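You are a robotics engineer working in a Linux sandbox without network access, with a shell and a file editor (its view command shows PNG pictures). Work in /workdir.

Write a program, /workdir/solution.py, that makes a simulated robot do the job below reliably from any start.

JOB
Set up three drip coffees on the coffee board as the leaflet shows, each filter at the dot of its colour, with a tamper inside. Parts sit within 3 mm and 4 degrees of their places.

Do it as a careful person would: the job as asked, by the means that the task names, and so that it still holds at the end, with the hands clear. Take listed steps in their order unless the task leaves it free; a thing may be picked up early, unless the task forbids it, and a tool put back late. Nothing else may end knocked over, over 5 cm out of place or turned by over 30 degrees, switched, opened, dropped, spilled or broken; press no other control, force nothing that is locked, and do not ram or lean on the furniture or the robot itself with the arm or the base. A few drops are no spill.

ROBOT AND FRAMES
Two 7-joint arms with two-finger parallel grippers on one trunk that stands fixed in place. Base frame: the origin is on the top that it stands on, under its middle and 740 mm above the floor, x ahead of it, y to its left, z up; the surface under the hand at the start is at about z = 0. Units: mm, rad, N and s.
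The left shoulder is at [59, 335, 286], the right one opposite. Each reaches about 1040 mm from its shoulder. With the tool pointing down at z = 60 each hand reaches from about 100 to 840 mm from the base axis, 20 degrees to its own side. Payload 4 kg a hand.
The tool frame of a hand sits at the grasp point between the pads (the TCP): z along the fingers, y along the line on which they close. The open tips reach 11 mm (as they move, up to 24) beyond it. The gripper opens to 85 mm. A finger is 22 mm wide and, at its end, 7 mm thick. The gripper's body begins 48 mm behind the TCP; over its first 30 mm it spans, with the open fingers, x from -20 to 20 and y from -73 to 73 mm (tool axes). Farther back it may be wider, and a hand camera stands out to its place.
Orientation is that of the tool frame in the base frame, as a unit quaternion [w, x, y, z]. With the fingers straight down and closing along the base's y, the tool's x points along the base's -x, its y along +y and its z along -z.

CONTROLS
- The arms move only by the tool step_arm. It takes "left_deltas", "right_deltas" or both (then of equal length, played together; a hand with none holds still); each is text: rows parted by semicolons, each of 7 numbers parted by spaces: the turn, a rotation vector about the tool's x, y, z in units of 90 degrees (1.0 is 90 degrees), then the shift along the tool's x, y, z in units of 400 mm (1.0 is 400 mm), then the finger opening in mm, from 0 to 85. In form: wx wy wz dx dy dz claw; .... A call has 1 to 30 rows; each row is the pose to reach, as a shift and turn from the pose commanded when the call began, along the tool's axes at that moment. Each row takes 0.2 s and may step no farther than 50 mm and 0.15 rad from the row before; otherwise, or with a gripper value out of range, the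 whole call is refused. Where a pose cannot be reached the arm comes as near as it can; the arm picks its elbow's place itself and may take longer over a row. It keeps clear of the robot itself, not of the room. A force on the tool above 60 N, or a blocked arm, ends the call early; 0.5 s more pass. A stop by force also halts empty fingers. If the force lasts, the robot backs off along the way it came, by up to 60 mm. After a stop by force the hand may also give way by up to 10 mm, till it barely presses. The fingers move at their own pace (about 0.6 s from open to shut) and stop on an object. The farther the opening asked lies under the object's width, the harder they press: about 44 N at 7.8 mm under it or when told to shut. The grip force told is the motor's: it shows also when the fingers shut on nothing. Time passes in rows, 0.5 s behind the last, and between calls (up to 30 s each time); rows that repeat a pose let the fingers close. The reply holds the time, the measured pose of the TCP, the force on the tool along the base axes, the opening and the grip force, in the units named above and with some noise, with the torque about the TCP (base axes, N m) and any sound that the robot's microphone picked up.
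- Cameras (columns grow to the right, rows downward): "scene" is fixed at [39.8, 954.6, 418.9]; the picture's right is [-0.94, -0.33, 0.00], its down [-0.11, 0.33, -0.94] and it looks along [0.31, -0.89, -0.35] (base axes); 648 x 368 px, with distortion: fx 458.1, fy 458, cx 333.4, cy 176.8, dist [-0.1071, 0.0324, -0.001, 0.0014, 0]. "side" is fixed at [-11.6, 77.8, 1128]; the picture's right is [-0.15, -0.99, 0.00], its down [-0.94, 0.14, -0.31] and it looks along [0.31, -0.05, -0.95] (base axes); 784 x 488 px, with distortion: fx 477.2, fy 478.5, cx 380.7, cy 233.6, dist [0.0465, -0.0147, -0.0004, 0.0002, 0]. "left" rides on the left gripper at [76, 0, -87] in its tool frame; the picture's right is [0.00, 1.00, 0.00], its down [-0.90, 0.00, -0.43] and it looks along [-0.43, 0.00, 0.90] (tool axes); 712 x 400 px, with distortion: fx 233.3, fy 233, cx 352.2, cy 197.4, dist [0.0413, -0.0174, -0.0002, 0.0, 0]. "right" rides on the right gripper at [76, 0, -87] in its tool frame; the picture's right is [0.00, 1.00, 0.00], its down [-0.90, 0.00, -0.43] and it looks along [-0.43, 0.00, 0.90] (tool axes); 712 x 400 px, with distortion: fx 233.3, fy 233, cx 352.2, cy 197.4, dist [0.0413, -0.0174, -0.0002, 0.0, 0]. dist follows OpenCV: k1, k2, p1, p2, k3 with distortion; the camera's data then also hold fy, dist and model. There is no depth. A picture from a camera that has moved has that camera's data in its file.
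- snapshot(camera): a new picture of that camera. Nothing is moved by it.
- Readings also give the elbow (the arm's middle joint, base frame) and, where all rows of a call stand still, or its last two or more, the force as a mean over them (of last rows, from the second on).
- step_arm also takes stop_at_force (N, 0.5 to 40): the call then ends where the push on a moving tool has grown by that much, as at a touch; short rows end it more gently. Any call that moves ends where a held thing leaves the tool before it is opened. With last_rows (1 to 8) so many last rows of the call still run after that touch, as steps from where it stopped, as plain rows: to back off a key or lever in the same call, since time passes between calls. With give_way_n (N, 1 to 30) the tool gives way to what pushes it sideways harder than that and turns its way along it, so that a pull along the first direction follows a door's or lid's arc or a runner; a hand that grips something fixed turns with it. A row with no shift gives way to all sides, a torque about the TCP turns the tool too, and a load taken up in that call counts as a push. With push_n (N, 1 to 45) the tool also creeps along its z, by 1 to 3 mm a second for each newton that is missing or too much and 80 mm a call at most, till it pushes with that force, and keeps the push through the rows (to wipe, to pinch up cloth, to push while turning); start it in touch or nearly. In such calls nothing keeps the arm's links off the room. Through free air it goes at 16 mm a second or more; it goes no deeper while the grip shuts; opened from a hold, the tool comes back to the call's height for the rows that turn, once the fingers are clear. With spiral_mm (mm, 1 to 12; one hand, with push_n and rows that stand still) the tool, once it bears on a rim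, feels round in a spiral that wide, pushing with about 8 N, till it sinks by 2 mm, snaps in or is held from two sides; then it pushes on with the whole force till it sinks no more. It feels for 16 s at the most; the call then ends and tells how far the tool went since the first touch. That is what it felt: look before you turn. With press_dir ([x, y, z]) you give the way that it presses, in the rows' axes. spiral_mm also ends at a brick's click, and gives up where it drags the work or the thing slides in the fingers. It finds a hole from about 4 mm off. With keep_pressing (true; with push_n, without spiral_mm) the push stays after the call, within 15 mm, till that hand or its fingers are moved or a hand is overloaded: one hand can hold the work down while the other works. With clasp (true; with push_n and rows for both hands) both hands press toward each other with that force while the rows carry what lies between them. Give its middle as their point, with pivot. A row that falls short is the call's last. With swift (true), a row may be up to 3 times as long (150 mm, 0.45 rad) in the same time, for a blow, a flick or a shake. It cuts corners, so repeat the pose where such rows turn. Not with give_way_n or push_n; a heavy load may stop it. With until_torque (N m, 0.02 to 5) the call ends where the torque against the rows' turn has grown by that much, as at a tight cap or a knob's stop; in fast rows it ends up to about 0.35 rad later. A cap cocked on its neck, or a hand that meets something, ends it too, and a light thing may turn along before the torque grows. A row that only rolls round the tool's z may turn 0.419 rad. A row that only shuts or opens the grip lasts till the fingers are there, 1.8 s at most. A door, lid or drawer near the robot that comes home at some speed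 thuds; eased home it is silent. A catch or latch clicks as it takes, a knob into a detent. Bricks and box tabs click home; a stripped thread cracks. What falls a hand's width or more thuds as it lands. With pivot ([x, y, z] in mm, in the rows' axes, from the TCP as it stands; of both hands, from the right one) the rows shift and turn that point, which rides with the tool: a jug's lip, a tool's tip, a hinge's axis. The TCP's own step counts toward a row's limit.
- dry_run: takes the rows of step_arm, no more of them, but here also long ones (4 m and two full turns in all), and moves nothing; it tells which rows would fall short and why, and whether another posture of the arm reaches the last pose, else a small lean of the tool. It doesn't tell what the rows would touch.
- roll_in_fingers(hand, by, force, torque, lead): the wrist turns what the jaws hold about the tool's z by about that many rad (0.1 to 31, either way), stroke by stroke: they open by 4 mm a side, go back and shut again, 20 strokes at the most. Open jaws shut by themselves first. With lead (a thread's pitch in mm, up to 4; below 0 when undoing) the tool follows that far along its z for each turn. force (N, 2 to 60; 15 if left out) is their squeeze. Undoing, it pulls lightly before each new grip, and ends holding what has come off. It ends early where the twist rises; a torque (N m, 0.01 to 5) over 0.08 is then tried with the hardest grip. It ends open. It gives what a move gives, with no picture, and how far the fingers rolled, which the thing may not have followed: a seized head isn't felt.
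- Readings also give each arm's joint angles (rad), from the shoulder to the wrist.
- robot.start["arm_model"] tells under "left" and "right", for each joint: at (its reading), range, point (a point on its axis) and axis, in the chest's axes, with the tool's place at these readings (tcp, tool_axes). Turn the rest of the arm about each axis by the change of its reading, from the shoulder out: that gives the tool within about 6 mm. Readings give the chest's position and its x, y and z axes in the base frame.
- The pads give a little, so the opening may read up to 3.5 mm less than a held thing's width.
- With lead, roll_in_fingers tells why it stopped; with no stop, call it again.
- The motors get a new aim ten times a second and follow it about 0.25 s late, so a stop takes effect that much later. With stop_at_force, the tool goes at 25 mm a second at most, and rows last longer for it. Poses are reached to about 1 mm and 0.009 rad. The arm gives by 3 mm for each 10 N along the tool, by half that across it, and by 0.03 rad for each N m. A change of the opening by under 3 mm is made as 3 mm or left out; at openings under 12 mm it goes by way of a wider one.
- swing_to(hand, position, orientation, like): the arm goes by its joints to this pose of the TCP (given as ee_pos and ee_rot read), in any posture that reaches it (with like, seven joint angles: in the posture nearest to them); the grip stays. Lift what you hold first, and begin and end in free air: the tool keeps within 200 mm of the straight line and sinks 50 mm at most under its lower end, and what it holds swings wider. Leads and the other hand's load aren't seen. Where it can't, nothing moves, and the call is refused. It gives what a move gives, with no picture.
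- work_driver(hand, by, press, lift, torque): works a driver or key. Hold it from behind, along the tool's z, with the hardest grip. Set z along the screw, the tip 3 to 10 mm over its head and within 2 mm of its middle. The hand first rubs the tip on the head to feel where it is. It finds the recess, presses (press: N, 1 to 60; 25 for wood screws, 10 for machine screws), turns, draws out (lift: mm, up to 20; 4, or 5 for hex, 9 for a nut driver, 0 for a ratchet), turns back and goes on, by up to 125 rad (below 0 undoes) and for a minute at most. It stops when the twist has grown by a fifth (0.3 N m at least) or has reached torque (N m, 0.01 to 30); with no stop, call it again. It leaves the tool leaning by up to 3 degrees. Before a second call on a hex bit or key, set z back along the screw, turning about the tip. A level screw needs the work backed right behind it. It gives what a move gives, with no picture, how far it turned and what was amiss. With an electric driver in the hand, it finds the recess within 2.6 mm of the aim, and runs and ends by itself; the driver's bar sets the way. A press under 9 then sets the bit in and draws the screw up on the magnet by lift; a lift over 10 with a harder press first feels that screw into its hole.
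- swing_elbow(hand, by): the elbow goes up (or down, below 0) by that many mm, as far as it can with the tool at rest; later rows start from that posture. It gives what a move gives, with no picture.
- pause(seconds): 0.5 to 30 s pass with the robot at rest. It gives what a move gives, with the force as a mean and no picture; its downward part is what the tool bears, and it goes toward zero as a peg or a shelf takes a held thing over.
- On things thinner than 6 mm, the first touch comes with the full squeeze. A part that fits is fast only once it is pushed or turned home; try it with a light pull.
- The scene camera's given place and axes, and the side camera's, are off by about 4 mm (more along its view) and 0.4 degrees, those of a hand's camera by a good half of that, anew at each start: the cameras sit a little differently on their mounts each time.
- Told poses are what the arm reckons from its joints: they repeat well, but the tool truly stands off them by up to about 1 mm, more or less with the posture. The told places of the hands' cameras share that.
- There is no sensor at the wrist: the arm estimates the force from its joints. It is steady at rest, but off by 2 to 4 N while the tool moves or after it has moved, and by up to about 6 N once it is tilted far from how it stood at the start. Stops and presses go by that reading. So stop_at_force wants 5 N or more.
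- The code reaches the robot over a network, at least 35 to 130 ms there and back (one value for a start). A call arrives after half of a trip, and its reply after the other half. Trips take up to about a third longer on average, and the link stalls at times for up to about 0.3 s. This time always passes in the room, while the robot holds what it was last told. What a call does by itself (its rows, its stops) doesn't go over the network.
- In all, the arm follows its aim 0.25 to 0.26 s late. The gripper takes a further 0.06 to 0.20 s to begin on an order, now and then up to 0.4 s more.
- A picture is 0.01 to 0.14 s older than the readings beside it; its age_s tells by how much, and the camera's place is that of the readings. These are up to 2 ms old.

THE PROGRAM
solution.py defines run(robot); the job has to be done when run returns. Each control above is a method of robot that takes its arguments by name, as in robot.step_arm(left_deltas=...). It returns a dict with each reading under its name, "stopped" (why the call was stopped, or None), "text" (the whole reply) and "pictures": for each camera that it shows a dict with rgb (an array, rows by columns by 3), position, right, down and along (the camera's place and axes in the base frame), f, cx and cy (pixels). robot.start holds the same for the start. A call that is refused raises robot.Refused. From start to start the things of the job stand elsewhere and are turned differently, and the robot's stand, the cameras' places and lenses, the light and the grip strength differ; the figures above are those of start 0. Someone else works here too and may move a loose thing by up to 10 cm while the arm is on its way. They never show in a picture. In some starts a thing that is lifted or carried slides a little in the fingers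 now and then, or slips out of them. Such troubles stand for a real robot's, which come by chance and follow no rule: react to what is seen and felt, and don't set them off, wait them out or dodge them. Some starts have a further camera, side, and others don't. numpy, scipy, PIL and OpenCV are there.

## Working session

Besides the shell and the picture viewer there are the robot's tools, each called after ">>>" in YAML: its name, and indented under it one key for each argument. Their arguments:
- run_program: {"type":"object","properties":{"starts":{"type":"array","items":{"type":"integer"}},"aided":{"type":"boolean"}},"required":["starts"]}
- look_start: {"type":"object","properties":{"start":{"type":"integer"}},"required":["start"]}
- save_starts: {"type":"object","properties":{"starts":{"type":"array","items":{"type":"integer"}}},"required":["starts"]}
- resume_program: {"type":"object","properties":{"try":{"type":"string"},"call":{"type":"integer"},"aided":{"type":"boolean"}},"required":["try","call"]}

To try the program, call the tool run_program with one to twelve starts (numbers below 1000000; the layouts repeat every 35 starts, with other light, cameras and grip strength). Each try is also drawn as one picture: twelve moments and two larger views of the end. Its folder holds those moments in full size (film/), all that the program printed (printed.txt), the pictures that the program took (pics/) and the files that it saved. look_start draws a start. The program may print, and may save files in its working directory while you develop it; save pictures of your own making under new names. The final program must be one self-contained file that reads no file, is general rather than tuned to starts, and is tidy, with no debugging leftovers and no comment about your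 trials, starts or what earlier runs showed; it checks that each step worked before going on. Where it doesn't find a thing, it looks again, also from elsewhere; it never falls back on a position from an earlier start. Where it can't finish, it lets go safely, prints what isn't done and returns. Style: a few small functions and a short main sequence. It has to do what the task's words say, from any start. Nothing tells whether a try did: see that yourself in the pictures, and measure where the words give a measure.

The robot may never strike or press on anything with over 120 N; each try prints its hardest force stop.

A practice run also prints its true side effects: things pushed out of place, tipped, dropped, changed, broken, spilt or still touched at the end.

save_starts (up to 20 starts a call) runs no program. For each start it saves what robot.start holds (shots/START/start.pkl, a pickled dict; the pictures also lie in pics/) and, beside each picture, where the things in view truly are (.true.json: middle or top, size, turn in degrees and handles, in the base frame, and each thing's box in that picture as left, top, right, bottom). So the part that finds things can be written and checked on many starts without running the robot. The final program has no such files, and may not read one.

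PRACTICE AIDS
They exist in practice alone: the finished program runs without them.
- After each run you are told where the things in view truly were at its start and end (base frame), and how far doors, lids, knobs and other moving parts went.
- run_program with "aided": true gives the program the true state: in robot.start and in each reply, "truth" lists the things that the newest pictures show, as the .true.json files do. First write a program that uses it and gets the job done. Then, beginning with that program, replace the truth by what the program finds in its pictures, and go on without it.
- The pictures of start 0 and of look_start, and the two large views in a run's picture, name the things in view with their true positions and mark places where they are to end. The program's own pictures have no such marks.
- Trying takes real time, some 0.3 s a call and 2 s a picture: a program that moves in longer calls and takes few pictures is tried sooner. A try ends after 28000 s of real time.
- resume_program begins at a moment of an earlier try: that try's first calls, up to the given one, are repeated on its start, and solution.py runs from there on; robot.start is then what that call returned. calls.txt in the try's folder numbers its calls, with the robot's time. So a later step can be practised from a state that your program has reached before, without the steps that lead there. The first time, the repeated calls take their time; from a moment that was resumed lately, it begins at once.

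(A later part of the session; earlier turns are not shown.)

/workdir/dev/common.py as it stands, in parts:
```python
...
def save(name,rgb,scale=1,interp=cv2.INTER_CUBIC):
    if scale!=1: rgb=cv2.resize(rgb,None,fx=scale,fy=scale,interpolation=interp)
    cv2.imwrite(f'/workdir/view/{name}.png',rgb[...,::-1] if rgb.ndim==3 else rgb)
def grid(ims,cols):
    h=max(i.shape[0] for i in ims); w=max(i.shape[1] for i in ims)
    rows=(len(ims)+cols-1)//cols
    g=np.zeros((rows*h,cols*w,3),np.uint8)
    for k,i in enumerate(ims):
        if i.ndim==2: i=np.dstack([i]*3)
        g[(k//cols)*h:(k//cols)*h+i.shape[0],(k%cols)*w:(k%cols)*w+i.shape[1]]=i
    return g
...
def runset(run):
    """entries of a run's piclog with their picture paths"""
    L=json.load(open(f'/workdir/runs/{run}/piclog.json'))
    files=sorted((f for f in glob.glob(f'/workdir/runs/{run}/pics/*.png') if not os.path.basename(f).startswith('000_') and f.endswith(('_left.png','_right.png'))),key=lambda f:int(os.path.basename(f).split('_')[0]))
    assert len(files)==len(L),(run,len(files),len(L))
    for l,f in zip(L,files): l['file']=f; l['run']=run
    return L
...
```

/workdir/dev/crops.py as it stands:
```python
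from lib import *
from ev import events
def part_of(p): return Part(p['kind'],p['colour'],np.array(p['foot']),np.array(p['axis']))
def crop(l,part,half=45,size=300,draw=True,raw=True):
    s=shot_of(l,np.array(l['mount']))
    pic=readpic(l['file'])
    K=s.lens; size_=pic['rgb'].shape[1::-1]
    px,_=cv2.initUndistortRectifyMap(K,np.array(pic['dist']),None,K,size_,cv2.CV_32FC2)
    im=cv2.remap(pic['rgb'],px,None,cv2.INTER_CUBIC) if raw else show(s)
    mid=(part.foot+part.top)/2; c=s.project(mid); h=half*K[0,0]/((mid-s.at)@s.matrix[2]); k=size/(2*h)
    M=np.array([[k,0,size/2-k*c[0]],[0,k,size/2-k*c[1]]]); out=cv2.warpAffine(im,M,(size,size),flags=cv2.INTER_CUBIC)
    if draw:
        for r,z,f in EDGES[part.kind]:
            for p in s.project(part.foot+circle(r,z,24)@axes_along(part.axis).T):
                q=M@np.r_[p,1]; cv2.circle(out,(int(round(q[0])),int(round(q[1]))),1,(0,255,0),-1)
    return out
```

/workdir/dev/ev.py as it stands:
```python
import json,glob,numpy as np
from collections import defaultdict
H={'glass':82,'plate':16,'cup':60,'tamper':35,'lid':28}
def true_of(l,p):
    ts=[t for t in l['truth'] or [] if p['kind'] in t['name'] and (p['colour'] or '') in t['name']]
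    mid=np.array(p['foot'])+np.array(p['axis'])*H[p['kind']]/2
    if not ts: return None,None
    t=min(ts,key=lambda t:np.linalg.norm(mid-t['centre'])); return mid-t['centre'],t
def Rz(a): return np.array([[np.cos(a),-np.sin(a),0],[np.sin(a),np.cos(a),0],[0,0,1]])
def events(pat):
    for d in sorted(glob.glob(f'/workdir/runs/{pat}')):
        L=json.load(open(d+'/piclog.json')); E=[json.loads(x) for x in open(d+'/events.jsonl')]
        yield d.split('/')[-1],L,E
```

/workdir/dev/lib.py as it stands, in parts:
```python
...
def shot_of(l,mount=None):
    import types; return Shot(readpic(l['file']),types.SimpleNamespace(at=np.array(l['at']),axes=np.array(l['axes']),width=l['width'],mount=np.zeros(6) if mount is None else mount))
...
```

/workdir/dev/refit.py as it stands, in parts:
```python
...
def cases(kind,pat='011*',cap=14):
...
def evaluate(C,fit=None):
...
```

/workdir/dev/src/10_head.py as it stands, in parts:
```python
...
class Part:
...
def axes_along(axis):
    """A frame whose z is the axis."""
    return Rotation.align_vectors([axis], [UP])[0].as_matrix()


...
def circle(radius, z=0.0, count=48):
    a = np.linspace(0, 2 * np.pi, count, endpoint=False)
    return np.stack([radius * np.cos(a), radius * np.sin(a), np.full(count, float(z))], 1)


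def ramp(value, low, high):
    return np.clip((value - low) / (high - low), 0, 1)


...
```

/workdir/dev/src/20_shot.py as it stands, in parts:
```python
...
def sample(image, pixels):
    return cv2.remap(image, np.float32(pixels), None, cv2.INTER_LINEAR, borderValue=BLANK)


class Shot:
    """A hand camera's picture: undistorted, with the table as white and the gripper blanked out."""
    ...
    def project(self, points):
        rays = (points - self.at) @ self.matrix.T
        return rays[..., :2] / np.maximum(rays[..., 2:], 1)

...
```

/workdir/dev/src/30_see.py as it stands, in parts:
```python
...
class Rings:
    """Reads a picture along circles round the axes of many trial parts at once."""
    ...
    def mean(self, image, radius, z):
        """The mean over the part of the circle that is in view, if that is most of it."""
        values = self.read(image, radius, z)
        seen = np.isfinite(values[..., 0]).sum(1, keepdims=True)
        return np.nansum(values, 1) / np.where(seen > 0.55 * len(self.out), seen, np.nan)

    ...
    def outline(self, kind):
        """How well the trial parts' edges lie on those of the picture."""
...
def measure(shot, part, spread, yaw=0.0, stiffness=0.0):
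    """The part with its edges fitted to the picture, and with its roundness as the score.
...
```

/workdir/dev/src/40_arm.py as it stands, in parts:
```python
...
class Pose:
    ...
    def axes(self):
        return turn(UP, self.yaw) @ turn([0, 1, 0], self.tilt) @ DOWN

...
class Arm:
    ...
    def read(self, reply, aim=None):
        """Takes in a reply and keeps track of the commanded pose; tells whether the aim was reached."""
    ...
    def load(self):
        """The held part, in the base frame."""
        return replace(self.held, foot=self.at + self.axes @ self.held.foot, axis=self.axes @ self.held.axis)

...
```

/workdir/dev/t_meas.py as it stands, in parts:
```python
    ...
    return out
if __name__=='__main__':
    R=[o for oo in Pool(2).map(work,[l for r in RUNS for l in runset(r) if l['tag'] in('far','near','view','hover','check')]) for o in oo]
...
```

```bash
cd /workdir/dev; export OMP_NUM_THREADS=1 OPENBLAS_NUM_THREADS=1; free -g | head -2; cat > t_rim.py <<'E'
from refit import *
import pickle
C=cases('cup')
for c in C: c['shot'].rgb=c['shot'].rgb.astype(np.float16)
pickle.dump([{k:(v if k not in('shot','part') else v.__dict__) for k,v in c.items()} for c in C],open('/tmp/cup.pkl','wb'))
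print(len(C))
# polar strips
ims=[]
for c in C:
    if c['tag']=='below' and c['run'][4:] in('start11','start0','start7','start12','start17') and c['l']['info']['kind']=='lid' or (c['tag']=='below' and len(ims)<3):
        s=c['shot']; p=c['part']
        rr=np.arange(20,34,0.2); pts=np.stack([p.foot+circle(r,59.7,360) for r in rr])
        im=sample(s.rgb.astype(np.float32),s.project(pts)); im=np.uint8(np.nan_to_num(im*200).clip(0,255)); im=cv2.resize(im,(600,70))
        im[31,::8]=(0,255,0); im[40,::8]=(0,255,0); ims.append(im)
print(len(ims)); save('c',grid(ims[:20],2))
E
python3 t_rim.py
```

```text
               total        used        free      shared  buff/cache   available
Mem:               3           0           3           0           0           3
179
8
```

View /workdir/view/c.png

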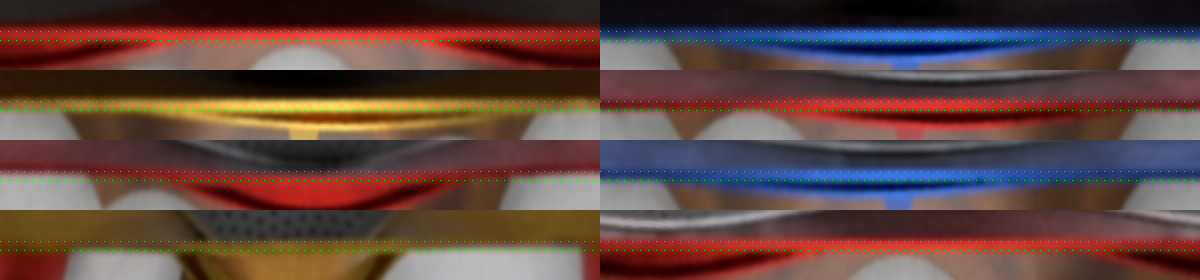

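```bash
cd /workdir/dev; export OMP_NUM_THREADS=1 OPENBLAS_NUM_THREADS=1; cat > t_rim2.py <<'E'
from refit import *
import pickle,sys
def loadc(f):
    C=pickle.load(open(f,'rb'))
    for c in C:
        s=Shot.__new__(Shot); s.__dict__=c['shot']; s.rgb=s.rgb.astype(np.float32); c['shot']=s; c['part']=Part(**{k:v for k,v in c['part'].items()})
    return C
def report(C,label):
    R=defaultdict(list)
    for c in C:
        held=c['tag'] in('view','hover'); a=c['arm']
        m=measure(c['shot'],c['part'],[6,1.5,12,0.15],a['yaw'],[1.5,1,0.3,40]) if held else measure(c['shot'],c['part'],[4,4,0,0])
        c['e']=((m.foot+m.top)/2-c['true'])@Rz(a['yaw']); c['m']=m; R['held' if held else c['tag']].append(np.r_[c['e'],m.score])
    print(label,' | '.join(f"{t} x{v[:,0].mean():+.2f}±{v[:,0].std():.2f} y±{v[:,1].std():.2f}"+(f" z{v[:,2].mean():+.2f}±{v[:,2].std():.2f}" if t=='held' else '')+f" s{v[:,3].min():.2f}" for t in R for v in [np.array(R[t])]),flush=True)
if __name__=='__main__':
    C=loadc('/tmp/cup.pkl')
    old=Rings.edge
    def edge(self,radius,z,form=STEP):
        if form=='vivid':
            i,o=(np.ptp(self.read(self.shot.rgb,radius+k*self.pixel,z),axis=2) for k in (-1,1))
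            return np.maximum(o-i,0)
        return old(self,radius,z,form)
    Rings.edge=edge
    for label,E in dict(base=EDGES['cup'],viv=[(26.0,59.7,'vivid')],viv2=[(26.0,59.7,'vivid'),(28.1,59.7,STEP),(27.7,4.5,NEAR)],viv3=[(26.0,59.7,'vivid'),(26.0,59.7,'vivid'),(28.1,59.7,STEP),(27.7,4.5,NEAR)],viv4=[(25.7,59.7,'vivid'),(28.1,59.7,STEP),(27.7,4.5,NEAR)]).items():
        EDGES['cup']=E; report(C,label)
        print('   ',' '.join(f"{c['run'][9:]}:{c['e'][0]:+.1f}" for c in C if c['tag']=='below'))
E
python3 t_rim2.py
```

```text
base near x+0.13±0.85 y±0.53 s1.00 | grip x+0.05±0.85 y±0.65 s0.89 | held x-0.06±0.64 y±0.60 z-0.03±0.42 s0.94 | check x+0.08±0.50 y±0.62 s1.00 | below x+0.01±0.67 y±0.57 s0.99
    0:+1.1 0:+1.2 0:+1.0 0:+0.9 10:-0.3 10:+0.5 11:+0.5 11:-0.2 11:-0.1 11:+1.6 12:-0.0 12:+0.2 12:+0.7 12:+0.9 15:-1.1 15:-0.8 15:-0.7 15:+0.4 16:+0.2 16:-0.1 16:+0.5 16:+0.4 17:-0.4 17:-0.9 17:-0.9 17:-0.8 7:-0.3 7:-0.2 7:-0.8 7:-0.2 8:-0.7 8:+0.1 8:-0.3 8:+0.7 9:-0.5 9:-0.7 9:-0.0 9:-0.4
viv near x-0.23±0.94 y±0.53 s0.56 | grip x-0.23±1.11 y±0.66 s0.37 | held x+0.00±0.70 y±0.51 z-0.59±0.44 s0.33 | check x-0.34±0.54 y±0.61 s0.61 | below x-0.14±0.65 y±0.59 s0.54
    0:+1.1 0:+1.0 0:+0.9 0:+1.0 10:-0.4 10:+0.5 11:+0.6 11:-0.4 11:-0.3 11:+0.1 12:-0.1 12:-0.1 12:+0.6 12:+0.8 15:-1.2 15:-1.2 15:-0.9 15:+0.5 16:-0.1 16:-0.3 16:+0.4 16:+0.4 17:-0.4 17:-1.0 17:-1.0 17:-0.9 7:-0.5 7:-0.3 7:-1.0 7:-0.2 8:-0.8 8:-0.3 8:-0.5 8:+0.5 9:-0.6 9:-0.9 9:-0.3 9:-0.3
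viv2 near x-0.27±0.87 y±0.53 s0.59 | grip x-0.27±0.81 y±0.62 s0.34 | held x+0.02±0.65 y±0.58 z-0.49±0.39 s0.29 | check x-0.46±0.52 y±0.59 s0.69 | below x-0.17±0.62 y±0.57 s0.54
    0:+1.1 0:+1.0 0:+0.8 0:+0.9 10:-0.4 10:+0.4 11:+0.6 11:-0.4 11:-0.3 11:+0.0 12:-0.2 12:-0.1 12:+0.7 12:+0.3 15:-1.0 15:-1.2 15:-0.9 15:+0.4 16:-0.2 16:-0.3 16:+0.4 16:+0.4 17:-0.4 17:-0.9 17:-0.9 17:-0.8 7:-0.5 7:-0.4 7:-1.0 7:-0.2 8:-0.7 8:-0.3 8:-0.7 8:+0.2 9:-0.5 9:-0.9 9:-0.3 9:-0.4
viv3 near x-0.28±0.87 y±0.53 s0.58 | grip x-0.27±0.87 y±0.61 s0.34 | held x+0.05±0.65 y±0.59 z-0.56±0.39 s0.30 | check x-0.45±0.51 y±0.60 s0.68 | below x-0.16±0.62 y±0.58 s0.54
    0:+1.1 0:+1.0 0:+0.8 0:+0.9 10:-0.4 10:+0.5 11:+0.6 11:-0.4 11:-0.3 11:+0.0 12:-0.2 12:-0.1 12:+0.6 12:+0.5 15:-1.1 15:-1.2 15:-0.9 15:+0.5 16:-0.1 16:-0.3 16:+0.4 16:+0.4 17:-0.4 17:-0.9 17:-0.9 17:-0.8 7:-0.5 7:-0.4 7:-1.0 7:-0.2 8:-0.7 8:-0.3 8:-0.5 8:+0.2 9:-0.5 9:-0.9 9:-0.3 9:-0.4
viv4 near x-0.27±0.86 y±0.52 s0.58 | grip x-0.24±0.81 y±0.61 s0.37 | held x-0.01±0.66 y±0.57 z-0.39±0.41 s0.30 | check x-0.50±0.52 y±0.59 s0.68 | below x-0.20±0.61 y±0.57 s0.53
    0:+1.1 0:+1.0 0:+0.8 0:+0.9 10:-0.5 10:+0.4 11:+0.5 11:-0.4 11:-0.3 11:+0.0 12:-0.2 12:-0.1 12:+0.6 12:+0.2 15:-1.1 15:-1.2 15:-0.9 15:+0.4 16:-0.2 16:-0.3 16:+0.4 16:+0.3 17:-0.4 17:-0.9 17:-0.9 17:-0.8 7:-0.6 7:-0.4 7:-1.0 7:-0.3 8:-0.7 8:-0.3 8:-0.7 8:+0.0 9:-0.6 9:-1.0 9:-0.3 9:-0.5
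```

```bash
cd /workdir/dev; export OMP_NUM_THREADS=1 OPENBLAS_NUM_THREADS=1; cat > t_rim3.py <<'E'
from t_rim2 import *
C=loadc('/tmp/cup.pkl')
old=Rings.edge
def edge(self,radius,z,form=STEP):
    if form=='vivid':
        i,o=(np.ptp(self.read(self.shot.rgb,radius+k*self.pixel,z),axis=2) for k in (-1,1))
        return old(self,radius,z)*ramp(o-i,-0.03,0.03)
    return old(self,radius,z,form)
Rings.edge=edge
for label,E in dict(a=[(26.0,59.7,'vivid'),(28.1,59.7,STEP),(27.7,4.5,NEAR)],b=[(26.0,60,'vivid'),(28.1,60,STEP),(27.7,4.5,NEAR)],c=[(26.2,59.7,'vivid'),(28.1,59.7,STEP),(27.7,4.5,NEAR)]).items():
    EDGES['cup']=E; report(C,label)
    print('   ',' '.join(f"{c['run'][9:]}:{c['e'][0]:+.1f}" for c in C if c['tag']=='below'))
E
python3 t_rim3.py
cat > t_diff.py <<'E'
from ev import *
import sys
np.set_printoptions(suppress=True,precision=2,linewidth=200,sign=' ',floatmode='fixed')
S=defaultdict(list)
for run,L,E in events(sys.argv[1]):
    below=None; done=set()
    for e in E:
        if e[0]=='vs' and e[2]=='below': below=true_of(L[e[1]],e[3])[0]; n=e[1]
        if e[0]=='over' and below is not None:
            p,arm=e[2],e[4]
            key=(p['kind'],round(e[3][1]/50))
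            if key not in done and last is not None and np.linalg.norm(last)<5: S[p['kind'],0 if abs(arm['tilt'])<0.1 else int(np.sign(arm['tilt']))].append((below-last)@Rz(arm['yaw']))
            done.add(key); below=None
        if e[0]=='held':
            used=e[3] if max(np.linalg.norm(np.array(e[3]['foot'])-e[2]['foot']),0)>1.5 and e[3]['score']>0.6 else e[2]
            last=true_of(L[e[1]],used)[0]
for k,v in sorted(S.items()):
    v=np.array(v); print(k,len(v),'mean',v.mean(0),'sd',v.std(0),'max',np.linalg.norm(v[:,:2],axis=1).max().round(1))
E
python3 t_diff.py '011*'
```

```text
a near x-0.13±0.87 y±0.53 s0.86 | grip x-0.09±0.86 y±0.61 s0.72 | held x-0.01±0.67 y±0.57 z-0.30±0.34 s0.49 | check x-0.35±0.55 y±0.62 s0.89 | below x-0.10±0.60 y±0.57 s0.63
    0:+1.1 0:+1.1 0:+0.9 0:+0.9 10:-0.4 10:+0.5 11:+0.5 11:-0.3 11:-0.1 11:+0.1 12:-0.1 12:+0.1 12:+0.6 12:+0.4 15:-1.1 15:-1.0 15:-0.7 15:+0.4 16:+0.0 16:-0.1 16:+0.5 16:+0.4 17:-0.4 17:-0.9 17:-0.9 17:-0.8 7:-0.4 7:-0.3 7:-0.9 7:-0.2 8:-0.7 8:-0.1 8:-0.4 8:+0.2 9:-0.5 9:-0.8 9:-0.1 9:-0.4
b near x-0.34±0.85 y±0.52 s0.88 | grip x-0.37±0.83 y±0.61 s0.62 | held x+0.04±0.68 y±0.57 z-0.61±0.36 s0.49 | check x-0.47±0.55 y±0.62 s0.89 | below x-0.11±0.59 y±0.57 s0.63
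    0:+1.1 0:+1.1 0:+0.9 0:+1.0 10:-0.4 10:+0.4 11:+0.5 11:-0.3 11:-0.2 11:+0.0 12:-0.1 12:+0.1 12:+0.6 12:+0.2 15:-1.0 15:-1.0 15:-0.7 15:+0.4 16:-0.0 16:-0.2 16:+0.5 16:+0.4 17:-0.3 17:-0.8 17:-0.9 17:-0.8 7:-0.4 7:-0.3 7:-0.9 7:-0.2 8:-0.7 8:-0.1 8:-0.4 8:+0.0 9:-0.5 9:-0.8 9:-0.1 9:-0.5
c near x-0.18±0.90 y±0.52 s0.88 | grip x-0.10±0.89 y±0.60 s0.68 | held x+0.01±0.66 y±0.60 z-0.35±0.37 s0.50 | check x-0.44±0.58 y±0.61 s0.89 | below x-0.08±0.60 y±0.57 s0.62
    0:+1.1 0:+1.2 0:+1.0 0:+0.9 10:-0.3 10:+0.5 11:+0.5 11:-0.2 11:-0.1 11:-0.0 12:-0.0 12:+0.1 12:+0.5 12:+0.5 15:-1.1 15:-0.9 15:-0.8 15:+0.4 16:-0.0 16:-0.1 16:+0.5 16:+0.4 17:-0.4 17:-0.9 17:-0.9 17:-0.8 7:-0.3 7:-0.2 7:-0.8 7:-0.2 8:-0.7 8:+0.0 8:-0.3 8:+0.2 9:-0.5 9:-0.7 9:-0.2 9:-0.4
('cup', -1) 6 mean [ 0.23 -0.22  0.19] sd [ 0.89  0.70  0.36] max 1.7
('cup', 0) 18 mean [-0.27 -0.04 -0.04] sd [ 0.53  0.66  0.29] max 1.5
('cup', 1) 3 mean [ 0.77 -0.15 -0.00] sd [ 0.85  0.49  0.37] max 2.0
('lid', -1) 6 mean [-0.02 -0.35  0.27] sd [ 0.88  0.70  0.43] max 1.8
('lid', 0) 14 mean [ 0.96  0.06  0.16] sd [ 0.47  0.97  0.33] max 1.8
('lid', 1) 6 mean [ 0.60  0.07  0.13] sd [ 0.79  0.29  0.35] max 1.7
('plate', -1) 6 mean [-0.55  0.20  0.64] sd [ 1.04  0.57  0.39] max 2.5
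('plate', 0) 18 mean [ 0.40 -0.12  0.37] sd [ 0.66  0.80  0.52] max 2.0
('plate', 1) 4 mean [-0.51  0.02  0.18] sd [ 0.16  0.40  0.29] max 0.9
('tamper', 0) 20 mean [ 0.31  0.01  0.23] sd [ 0.53  0.56  0.48] max 1.8
('tamper', 1) 6 mean [ 0.66  0.35 -1.22] sd [ 0.90  0.38  1.18] max 1.9
```

```bash
cd /workdir/dev; export OMP_NUM_THREADS=1 OPENBLAS_NUM_THREADS=1; cat > t_hold.py <<'E'
import sys
from refit import *
from dataclasses import replace
kind=sys.argv[1]
EDGES['tamper']=[(24.4,2.5,FAR),(5.75,35,STEP),(24.5,0,NEAR)]
# sequences: grip picture, then the first two held pictures
Q=[]
for run,L,E in events('011*'):
    L=runset(run); cur=None
    for e in E:
        if e[0]=='vs' and e[2]=='grip':
            cur=None
            if e[3]['kind']==kind and e[3]['foot'][2]<5: cur=[(L[e[1]],e[3],e[4])]; Q.append(cur)
        elif e[0]=='held' and cur is not None and len(cur)<3: cur.append((L[e[1]],e[2],e[4]))
def in_tool(part, at, axes): return replace(part, foot=axes.T @ (part.foot - at), axis=axes.T @ part.axis)
V={'old':([6,1.5,12,0.15],[1.5,1,0.3,40]),'z':([0,0,12,0],[0,0,0.3,0]),'stiff':([6,1.5,12,0.15],[10,3,0.3,200])}
S=defaultdict(list)
for q in Q:
    l,p,a=q[0]; s=shot_of(l,np.array(l['mount'])); g=measure(s,part_of(p),[3,3,0,0],a['yaw'])
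    held=in_tool(g,np.array(a['at']),np.array(a['axes'])); held.foot[1]=0
    tl=0 if abs(a['tilt'])<0.1 else int(np.sign(a['tilt']))
    for l,p,a in q[1:]:
        s=shot_of(l,np.array(l['mount'])); A=np.array(a['axes']); load=replace(held,foot=a['at']+A@held.foot,axis=A@held.axis)
        t=true_of(l,p)[1]
        if t['tilt']>3: continue
        e0=((load.foot+load.top)/2-t['centre'])@Rz(a['yaw']); slid=np.linalg.norm(e0)>2.2
        S['none',tl,slid].append(np.r_[e0,0,0,0]); line=f"{l['run'][4:]} {tl} e0 {e0}"
        for n,(sp,st) in V.items():
            m=measure(s,load,sp,a['yaw'],st); e=((m.foot+m.top)/2-t['centre'])@Rz(a['yaw']); o=Rings(s,m.foot[None],axes_along(m.axis)[None]).outline(kind)[0]
            S[n,tl,slid].append(np.r_[e,np.degrees(m.axis@Rz(a['yaw'])[:,0]),m.score,o]); line+=f" {n} {e}"
        if slid: print(line)
for k in sorted(S,key=lambda k:(k[2],k[1],k[0])):
    v=np.array(S[k])
    if not k[2]: print(kind,k[:2],len(v),f"x {v[:,0].mean():+.2f}±{v[:,0].std():.2f} y±{v[:,1].std():.2f} z {v[:,2].mean():+.2f}±{v[:,2].std():.2f} a {v[:,3].mean():+.1f}±{v[:,3].std():.1f} s {v[:,4].mean():.2f} min {v[:,4].min():.2f} o {v[:,5].mean():.3f}")
E
(python3 t_hold.py tamper; python3 t_hold.py plate) > /tmp/a.txt & (python3 t_hold.py lid;  python3 t_hold.py cup; python3 t_hold.py glass) > /tmp/b.txt; wait; cat /tmp/a.txt /tmp/b.txt
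```

```text
start11 1 e0 [ 0.11 -0.96  6.21] old [-0.19 -0.39  0.62] z [ 0.11 -0.96 -0.48] stiff [ 0.11 -0.96 -0.49]
start11 1 e0 [-0.48 -0.17  5.81] old [-0.47  0.14 -1.63] z [-0.48 -0.17 -1.41] stiff [-0.47 -0.09 -1.50]
start12 0 e0 [ 0.22  0.06  2.30] old [ 0.26  0.72 -0.13] z [ 0.22  0.06 -0.02] stiff [ 0.23  0.18 -0.06]
start12 0 e0 [ 0.25  0.23  2.90] old [ 0.14  1.09  1.28] z [ 0.25  0.23  1.25] stiff [ 0.24  0.57  1.30]
start9 1 e0 [-0.32  0.14  3.21] old [-0.26  0.60  0.52] z [-0.32  0.14  0.51] stiff [-0.32  0.18  0.64]
start9 1 e0 [-0.71 -0.07  2.24] old [-0.56  0.85  0.08] z [-0.71 -0.07  0.33] stiff [-0.69  0.40  0.29]
tamper ('none', -1) 2 x +0.84±0.19 y±0.08 z -0.25±0.17 a +0.0±0.0 s 0.00 min 0.00 o 0.000
tamper ('old', -1) 2 x +0.98±0.35 y±0.39 z -1.16±0.10 a -0.3±0.4 s 0.92 min 0.92 o 0.405
tamper ('stiff', -1) 2 x +0.84±0.20 y±0.12 z -1.27±0.05 a +0.0±0.1 s 0.92 min 0.92 o 0.369
tamper ('z', -1) 2 x +0.84±0.19 y±0.08 z -1.27±0.07 a -0.0±0.1 s 0.93 min 0.92 o 0.363
tamper ('none', 0) 42 x -0.04±0.69 y±0.37 z -0.09±0.43 a +0.0±0.0 s 0.00 min 0.00 o 0.000
tamper ('old', 0) 42 x +0.00±0.63 y±0.67 z -0.22±0.71 a -0.1±0.6 s 0.92 min 0.88 o 0.486
tamper ('stiff', 0) 42 x -0.04±0.68 y±0.51 z -0.20±0.96 a -0.2±0.6 s 0.92 min 0.87 o 0.463
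tamper ('z', 0) 42 x -0.04±0.69 y±0.37 z -0.18±1.00 a -0.2±0.6 s 0.92 min 0.88 o 0.423
tamper ('none', 1) 10 x -0.42±1.01 y±0.25 z -0.39±0.45 a +0.0±0.0 s 0.00 min 0.00 o 0.000
tamper ('old', 1) 10 x -0.39±0.89 y±0.45 z +0.63±1.24 a -0.2±0.5 s 0.99 min 0.94 o 0.352
tamper ('stiff', 1) 10 x -0.42±1.01 y±0.23 z +0.28±1.65 a -0.4±0.4 s 0.99 min 0.97 o 0.321
tamper ('z', 1) 10 x -0.42±1.01 y±0.25 z +0.45±1.70 a -0.4±0.4 s 0.99 min 0.96 o 0.305
start10 -1 e0 [-1.02  2.24  0.42] old [ 1.42  1.32 -0.03] z [-1.02  2.24  2.05] stiff [ 1.45  1.97  0.02]
plate ('none', -1) 11 x +0.52±0.80 y±0.50 z -0.30±0.45 a +0.0±0.0 s 0.00 min 0.00 o 0.000
plate ('old', -1) 11 x +0.86±0.65 y±0.45 z -0.01±0.26 a +0.5±0.2 s 0.64 min 0.37 o 0.334
plate ('stiff', -1) 11 x +0.52±0.80 y±0.47 z +0.04±0.37 a +0.1±0.1 s 0.71 min 0.41 o 0.297
plate ('z', -1) 11 x +0.52±0.80 y±0.50 z +0.03±0.36 a +0.0±0.1 s 0.72 min 0.41 o 0.289
plate ('none', 0) 30 x -0.23±0.71 y±0.56 z -0.36±0.34 a +0.0±0.0 s 0.00 min 0.00 o 0.000
plate ('old', 0) 30 x -0.13±0.62 y±0.67 z -0.31±0.44 a -0.3±0.5 s 1.00 min 0.97 o 0.520
plate ('stiff', 0) 30 x -0.22±0.70 y±0.61 z -0.15±0.46 a -0.0±0.2 s 1.00 min 0.95 o 0.494
plate ('z', 0) 30 x -0.23±0.71 y±0.56 z -0.18±0.47 a -0.0±0.2 s 0.99 min 0.94 o 0.460
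plate ('none', 1) 8 x +0.24±0.55 y±0.42 z -0.21±0.39 a +0.0±0.0 s 0.00 min 0.00 o 0.000
plate ('old', 1) 8 x +0.57±0.72 y±0.32 z -0.76±0.27 a +0.6±0.1 s 0.99 min 0.98 o 0.605
plate ('stiff', 1) 8 x +0.41±0.78 y±0.34 z -0.77±0.53 a +0.0±0.1 s 0.99 min 0.97 o 0.558
plate ('z', 1) 8 x +0.24±0.55 y±0.42 z -0.60±0.59 a -0.0±0.1 s 0.98 min 0.93 o 0.506
start15 -1 e0 [ 2.35 -0.63 -1.02] old [ 2.08 -0.46 -0.62] z [ 2.35 -0.63 -0.77] stiff [ 2.35 -0.53 -0.76]
start15 -1 e0 [ 2.47 -0.05 -0.12] old [ 2.26  0.36  0.03] z [ 2.47 -0.05 -0.08] stiff [ 2.47  0.18 -0.06]
start17 -1 e0 [ 0.41 -0.86  2.89] old [ 0.31 -1.29 -1.33] z [ 0.41 -0.86 -1.52] stiff [ 0.41 -1.13 -1.52]
start17 -1 e0 [ 1.15  0.13  2.92] old [ 1.13 -0.62 -0.88] z [ 1.15  0.13 -0.95] stiff [ 1.14 -0.39 -0.92]
lid ('none', -1) 8 x +0.51±0.64 y±0.40 z +0.14±0.33 a +0.0±0.0 s 0.00 min 0.00 o 0.000
lid ('old', -1) 8 x +0.45±0.56 y±0.54 z +0.16±0.34 a -0.3±0.4 s 0.93 min 0.86 o 0.504
lid ('stiff', -1) 8 x +0.51±0.64 y±0.49 z +0.10±0.35 a -0.0±0.1 s 0.92 min 0.85 o 0.490
lid ('z', -1) 8 x +0.51±0.64 y±0.40 z +0.10±0.37 a -0.0±0.1 s 0.93 min 0.85 o 0.471
lid ('none', 0) 28 x -0.48±0.63 y±0.53 z -0.03±0.42 a +0.0±0.0 s 0.00 min 0.00 o 0.000
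lid ('old', 0) 28 x -0.39±0.54 y±0.65 z -0.06±0.44 a -0.3±0.2 s 0.99 min 0.96 o 0.521
lid ('stiff', 0) 28 x -0.48±0.62 y±0.57 z +0.09±0.59 a -0.1±0.2 s 0.99 min 0.96 o 0.506
lid ('z', 0) 28 x -0.48±0.63 y±0.53 z +0.08±0.64 a -0.1±0.2 s 0.99 min 0.95 o 0.432
lid ('none', 1) 12 x -0.66±0.69 y±0.37 z -0.08±0.44 a +0.0±0.0 s 0.00 min 0.00 o 0.000
lid ('old', 1) 12 x -0.65±0.73 y±0.37 z +0.09±0.32 a +0.0±0.4 s 1.00 min 0.98 o 0.466
lid ('stiff', 1) 12 x -0.74±0.66 y±0.38 z +0.46±0.60 a +0.1±0.1 s 0.99 min 0.95 o 0.432
lid ('z', 1) 12 x -0.66±0.69 y±0.37 z +0.76±1.20 a +0.1±0.1 s 0.99 min 0.95 o 0.401
start11 0 e0 [ 0.77  0.86  6.00] old [ 0.82  0.59  0.09] z [ 0.77  0.86  0.07] stiff [ 0.78  0.76  0.10]
start11 0 e0 [ 0.24  0.57  6.30] old [-0.13 -0.10  0.60] z [ 0.24  0.57  0.20] stiff [ 0.21  0.39  0.20]
start12 -1 e0 [ 2.19  0.24 -0.10] old [-0.18  0.91  0.21] z [ 2.19  0.24 -0.38] stiff [ 2.20  0.15 -0.38]
cup ('none', -1) 11 x +0.26±0.74 y±0.43 z -0.14±0.32 a +0.0±0.0 s 0.00 min 0.00 o 0.000
cup ('old', -1) 11 x -0.08±0.50 y±0.69 z +0.07±0.40 a +0.2±0.3 s 0.99 min 0.96 o 0.634
cup ('stiff', -1) 11 x +0.24±0.75 y±0.45 z -0.05±0.48 a -0.0±0.1 s 0.99 min 0.96 o 0.601
cup ('z', -1) 11 x +0.26±0.74 y±0.43 z -0.08±0.46 a -0.1±0.1 s 0.99 min 0.96 o 0.579
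cup ('none', 0) 34 x -0.04±0.64 y±0.41 z +0.01±0.26 a +0.0±0.0 s 0.00 min 0.00 o 0.000
cup ('old', 0) 34 x -0.02±0.61 y±0.52 z -0.10±0.37 a +0.1±0.3 s 0.99 min 0.96 o 0.684
cup ('stiff', 0) 34 x -0.04±0.63 y±0.45 z -0.05±0.37 a -0.0±0.1 s 1.00 min 0.97 o 0.668
cup ('z', 0) 34 x -0.04±0.64 y±0.41 z -0.02±0.39 a -0.0±0.1 s 1.00 min 0.97 o 0.652
cup ('none', 1) 6 x -0.99±0.65 y±0.55 z -0.05±0.31 a +0.0±0.0 s 0.00 min 0.00 o 0.000
cup ('old', 1) 6 x -0.71±0.73 y±0.40 z +0.27±0.58 a +0.3±0.7 s 0.98 min 0.96 o 0.726
cup ('stiff', 1) 6 x -0.82±0.71 y±0.55 z +0.62±0.77 a -0.0±0.1 s 0.98 min 0.97 o 0.677
cup ('z', 1) 6 x -0.99±0.65 y±0.55 z +0.86±0.80 a -0.0±0.1 s 0.98 min 0.96 o 0.641
start11 0 e0 [-0.82 -0.85 -2.20] old [-0.16 -0.80  0.64] z [-0.82 -0.85  1.23] stiff [-0.75 -0.68  1.14]
start11 0 e0 [-0.10 -0.66 -2.30] old [ 0.23 -0.34  0.33] z [-0.10 -0.66  0.56] stiff [-0.08 -0.55  0.57]
glass ('none', 0) 48 x +0.10±0.58 y±0.40 z -0.08±0.36 a +0.0±0.0 s 0.00 min 0.00 o 0.000
glass ('old', 0) 48 x -0.02±0.48 y±0.53 z -0.05±0.36 a +0.1±0.2 s 0.99 min 0.87 o 1.044
glass ('stiff', 0) 48 x +0.09±0.56 y±0.49 z -0.14±0.56 a -0.0±0.1 s 0.98 min 0.85 o 1.015
glass ('z', 0) 48 x +0.10±0.58 y±0.40 z -0.17±0.60 a -0.0±0.1 s 0.98 min 0.85 o 0.950
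glass ('none', 1) 6 x -0.33±0.64 y±0.42 z -0.13±0.29 a +0.0±0.0 s 0.00 min 0.00 o 0.000
glass ('old', 1) 6 x -0.04±0.73 y±0.17 z -0.44±0.45 a +0.0±0.4 s 0.98 min 0.95 o 1.155
glass ('stiff', 1) 6 x -0.23±0.60 y±0.20 z -0.11±0.69 a -0.0±0.2 s 0.98 min 0.93 o 1.122
glass ('z', 1) 6 x -0.33±0.64 y±0.42 z +0.03±0.71 a +0.0±0.1 s 0.97 min 0.96 o 1.018
```

```bash
cd /workdir/dev; export OMP_NUM_THREADS=1 OPENBLAS_NUM_THREADS=1; cat > t_diff.py <<'E'
from ev import *
import sys
np.set_printoptions(suppress=True,precision=2,linewidth=200,sign=' ',floatmode='fixed')
S=defaultdict(list)
for run,L,E in events(sys.argv[1]):
    below=None; done=set()
    for e in E:
        if e[0]=='vs' and e[2]=='below': below=true_of(L[e[1]],e[3])[0]; n=e[1]
        if e[0]=='over' and below is not None:
            p,arm=e[2],e[4]
            key=(p['kind'],round(e[3][1]/50))
            if key not in done and a is not None and np.linalg.norm(a)<3 and tilt<3: S[p['kind']].append(np.r_[((below-a)@Rz(arm['yaw']))[:2],((below-b)@Rz(arm['yaw']))[:2]])
            done.add(key); below=None
        if e[0]=='held':
            a,t=true_of(L[e[1]],e[2]); b=true_of(L[e[1]],e[3])[0]; tilt=t and t['tilt']
print('load xy, seen xy')
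for k,v in sorted(S.items()):
    v=np.array(v); print(k,len(v),'mean',v.mean(0),'sd',v.std(0))
E
python3 t_diff.py '011*'
```

```text
load xy, seen xy
cup 27 mean [-0.05 -0.09  0.09 -0.13] sd [ 0.76  0.66  0.65  0.56]
lid 26 mean [ 0.60 -0.04  0.57 -0.17] sd [ 0.86  0.82  0.68  0.56]
plate 24 mean [ 0.17 -0.01  0.01  0.11] sd [ 0.74  0.67  0.70  0.49]
tamper 23 mean [ 0.21  0.11  0.65 -0.09] sd [ 0.66  0.54  0.55  0.49]
```

```bash
cd /workdir/dev; export OMP_NUM_THREADS=1 OPENBLAS_NUM_THREADS=1; cat > t_lid.py <<'E'
from refit import *
import sys
kind=sys.argv[1]
C=cases(kind)
for E in eval(sys.argv[2]):
    EDGES[kind]=E; print(E); evaluate(C)
E
python3 t_lid.py lid "[EDGES['lid'],[(29.9,7.3,FAR),(7.5,26,STEP),(29.9,6,NEAR)],[(29.9,7.6,FAR),(7.5,26,STEP),(29.9,6.5,NEAR)],[(29.9,7.3,STEP),(7.5,25,STEP)]]" > /tmp/a.txt &
python3 t_lid.py tamper "[[(24.4,2.5,FAR),(5.75,35,STEP),(24.5,0,NEAR)],[(24.4,2.5,FAR),(6,35,STEP),(24.5,0.5,NEAR),(22.5,2.5,STEP)]]" > /tmp/b.txt; wait; cat /tmp/a.txt /tmp/b.txt
```

```text
[(29.9, 7.3, 'step'), (7.5, 26, 'step')]
   near   |-1 n 6 x +0.19±1.08 s0.669 |+0 n15 x -0.21±0.57 s0.623 |+1 n 6 x -0.77±0.31 s0.697
   grip   |-1 n 6 x +0.96±1.02 s0.359 |+0 n15 x -0.41±0.60 s0.415 |+1 n 6 x -0.99±0.44 s0.394
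   held   |-1 n12 x +0.25±0.99 z +0.06±0.43 a -0.3±0.3 s0.549 |+0 n38 x -0.40±0.58 z -0.10±0.42 a -0.3±0.2 s0.521 |+1 n12 x -0.64±0.73 z +0.08±0.31 a +0.0±0.4 s0.466
   check  |+0 n31 x -0.24±0.60 s0.774
[(29.9, 7.3, 'step on the far side'), (7.5, 26, 'step'), (29.9, 6, 'step on the near side')]
   near   |-1 n 6 x +0.30±1.02 s0.664 |+0 n15 x -0.10±0.60 s0.618 |+1 n 6 x -0.75±0.33 s0.695
   grip   |-1 n 6 x +1.38±1.44 s0.368 |+0 n15 x -0.24±0.60 s0.406 |+1 n 6 x -0.89±0.43 s0.391
   held   |-1 n12 x +0.39±1.03 z +0.14±0.39 a -0.4±0.9 s0.571 |+0 n38 x -0.21±0.58 z -0.15±0.41 a -0.3±0.2 s0.518 |+1 n12 x -0.58±0.74 z +0.04±0.31 a -0.0±0.4 s0.465
   check  |+0 n31 x -0.20±0.60 s0.773
[(29.9, 7.6, 'step on the far side'), (7.5, 26, 'step'), (29.9, 6.5, 'step on the near side')]
   near   |-1 n 6 x +0.12±1.06 s0.665 |+0 n15 x -0.20±0.62 s0.619 |+1 n 6 x -0.75±0.34 s0.695
   grip   |-1 n 6 x +1.10±1.36 s0.363 |+0 n15 x -0.36±0.61 s0.412 |+1 n 6 x -0.95±0.42 s0.394
   held   |-1 n12 x +0.28±1.02 z +0.10±0.33 a -0.1±0.3 s0.556 |+0 n38 x -0.27±0.57 z -0.27±0.40 a -0.2±0.2 s0.521 |+1 n12 x -0.60±0.73 z -0.15±0.34 a +0.0±0.4 s0.466
   check  |+0 n31 x -0.28±0.61 s0.769
[(29.9, 7.3, 'step'), (7.5, 25, 'step')]
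   near   |-1 n 6 x +0.74±1.25 s0.635 |+0 n15 x +0.01±0.61 s0.616 |+1 n 6 x -0.62±0.36 s0.694
   grip   |-1 n 6 x +1.30±0.94 s0.308 |+0 n15 x -0.10±0.62 s0.416 |+1 n 6 x -0.90±0.44 s0.399
   held   |-1 n12 x +0.16±1.08 z +0.55±0.80 a -0.0±0.4 s0.502 |+0 n38 x -0.44±0.59 z +0.40±0.40 a +0.1±0.2 s0.511 |+1 n12 x -0.62±0.72 z +0.16±0.32 a +0.1±0.3 s0.467
   check  |+0 n31 x -0.14±0.61 s0.762
[(24.4, 2.5, 'step on the far side'), (5.75, 35, 'step'), (24.5, 0, 'step on the near side')]
   near   |+0 n22 x -0.37±0.87 s0.505 |+1 n 7 x -0.78±0.57 s0.407
   grip   |+0 n22 x -0.15±0.60 s0.256 |+1 n 7 x -0.42±0.86 s0.219
   held   |+0 n41 x -0.08±0.65 z -0.09±0.66 a -0.1±0.5 s0.479 |+1 n19 x -0.92±0.74 z +1.64±1.47 a -0.2±0.5 s0.405
   check  |+0 n26 x -1.31±0.90 s0.528
[(24.4, 2.5, 'step on the far side'), (6, 35, 'step'), (24.5, 0.5, 'step on the near side'), (22.5, 2.5, 'step')]
   near   |+0 n22 x -0.47±0.90 s0.573 |+1 n 7 x -1.21±0.94 s0.508
   grip   |+0 n22 x -0.70±0.81 s0.323 |+1 n 7 x -0.99±0.79 s0.299
   held   |+0 n41 x -0.29±0.65 z -0.09±0.65 a +0.1±0.9 s0.590 |+1 n19 x -1.35±0.86 z +2.55±1.56 a +0.9±1.6 s0.505
   check  |+0 n26 x -1.06±0.86 s0.683
```

```bash
cd /workdir/dev; export OMP_NUM_THREADS=1 OPENBLAS_NUM_THREADS=1; cat > t_chk.py <<'E'
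from ev import *
import sys
np.set_printoptions(suppress=True,precision=2,linewidth=200,sign=' ',floatmode='fixed')
S=defaultdict(list); B=[]; T=defaultdict(list)
for run,L,E in events(sys.argv[1]):
    b=[t for l in L for t in l['truth'] if t['name']=='coffee board'][0]; c=np.array(b['centre'][:2]); line=[]; done=set()
    for e in E:
        if e[0]=='vs' and e[2]=='check':
            p,arm,seat=e[3],e[4],np.array(e[5]); err,t=true_of(L[e[1]],p)
            if err is None or np.linalg.norm(err)>5: continue
            k=round((seat[1]-c[1])/108); nom=c+[6,108*k]
            be=seat[:2]-nom; B.append(be); line.append(be)
            S[p['kind']].append(err[:2]-be)
            if (p['kind'],k) not in done: T[p['kind']].append(t['centre'][:2]-nom); done.add((p['kind'],k))
    line=np.array(line); print(run,b['centre'],b['yaw'],'seat err mean',line.mean(0),'sd',line.std(0))
print('seat err',np.mean(B,0),np.std(B,0))
for k in S: print(k,'off err',np.mean(S[k],0),np.std(S[k],0),' first true off',np.mean(T[k],0),np.std(T[k],0),np.linalg.norm(T[k],axis=1).max().round(1))
E
python3 t_chk.py '011*'
```

```text
011_start0 [338.0, 100.0, 12.0] -90.0 seat err mean [ 0.55  0.10] sd [ 0.48  0.17]
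011_start10 [338.0, 0.0, 12.0] -90.0 seat err mean [-0.65  0.50] sd [ 0.35  0.26]
011_start11 [338.0, 100.0, 12.0] -90.0 seat err mean [ 0.60 -0.18] sd [ 0.19  0.18]
011_start12 [338.0, -100.0, 12.0] -90.0 seat err mean [-0.02  0.44] sd [ 0.57  0.64]
011_start15 [338.0, 0.0, 12.0] -90.0 seat err mean [-0.73  0.22] sd [ 0.46  0.30]
011_start16 [338.0, 100.0, 12.0] -90.0 seat err mean [-0.13  0.19] sd [ 0.12  0.53]
011_start17 [338.0, 100.0, 12.0] -90.0 seat err mean [-0.65  0.17] sd [ 0.24  0.88]
011_start7 [338.0, 0.0, 12.0] -90.0 seat err mean [-0.12 -0.25] sd [ 0.56  0.27]
011_start8 [338.0, -100.0, 12.0] -90.0 seat err mean [ 0.37  0.33] sd [ 0.14  0.81]
011_start9 [338.0, 0.0, 12.0] -90.0 seat err mean [-0.18  0.12] sd [ 0.17  0.63]
seat err [-0.08  0.12] [ 0.59  0.56]
glass off err [-0.02 -0.17] [ 0.29  0.25]  first true off [ 0.14  0.18] [ 0.69  0.93] 2.2
plate off err [ 0.05 -0.05] [ 0.34  0.30]  first true off [ 0.44  0.07] [ 1.03  0.66] 2.2
cup off err [ 0.26 -0.17] [ 0.35  0.33]  first true off [-0.04 -0.19] [ 0.74  0.67] 1.4
tamper off err [-1.04 -0.00] [ 0.67  0.39]  first true off [ 0.31  0.38] [ 0.82  1.11] 3.6
lid off err [-0.19 -0.08] [ 0.42  0.30]  first true off [ 0.54  0.65] [ 1.22  1.30] 4.1
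```

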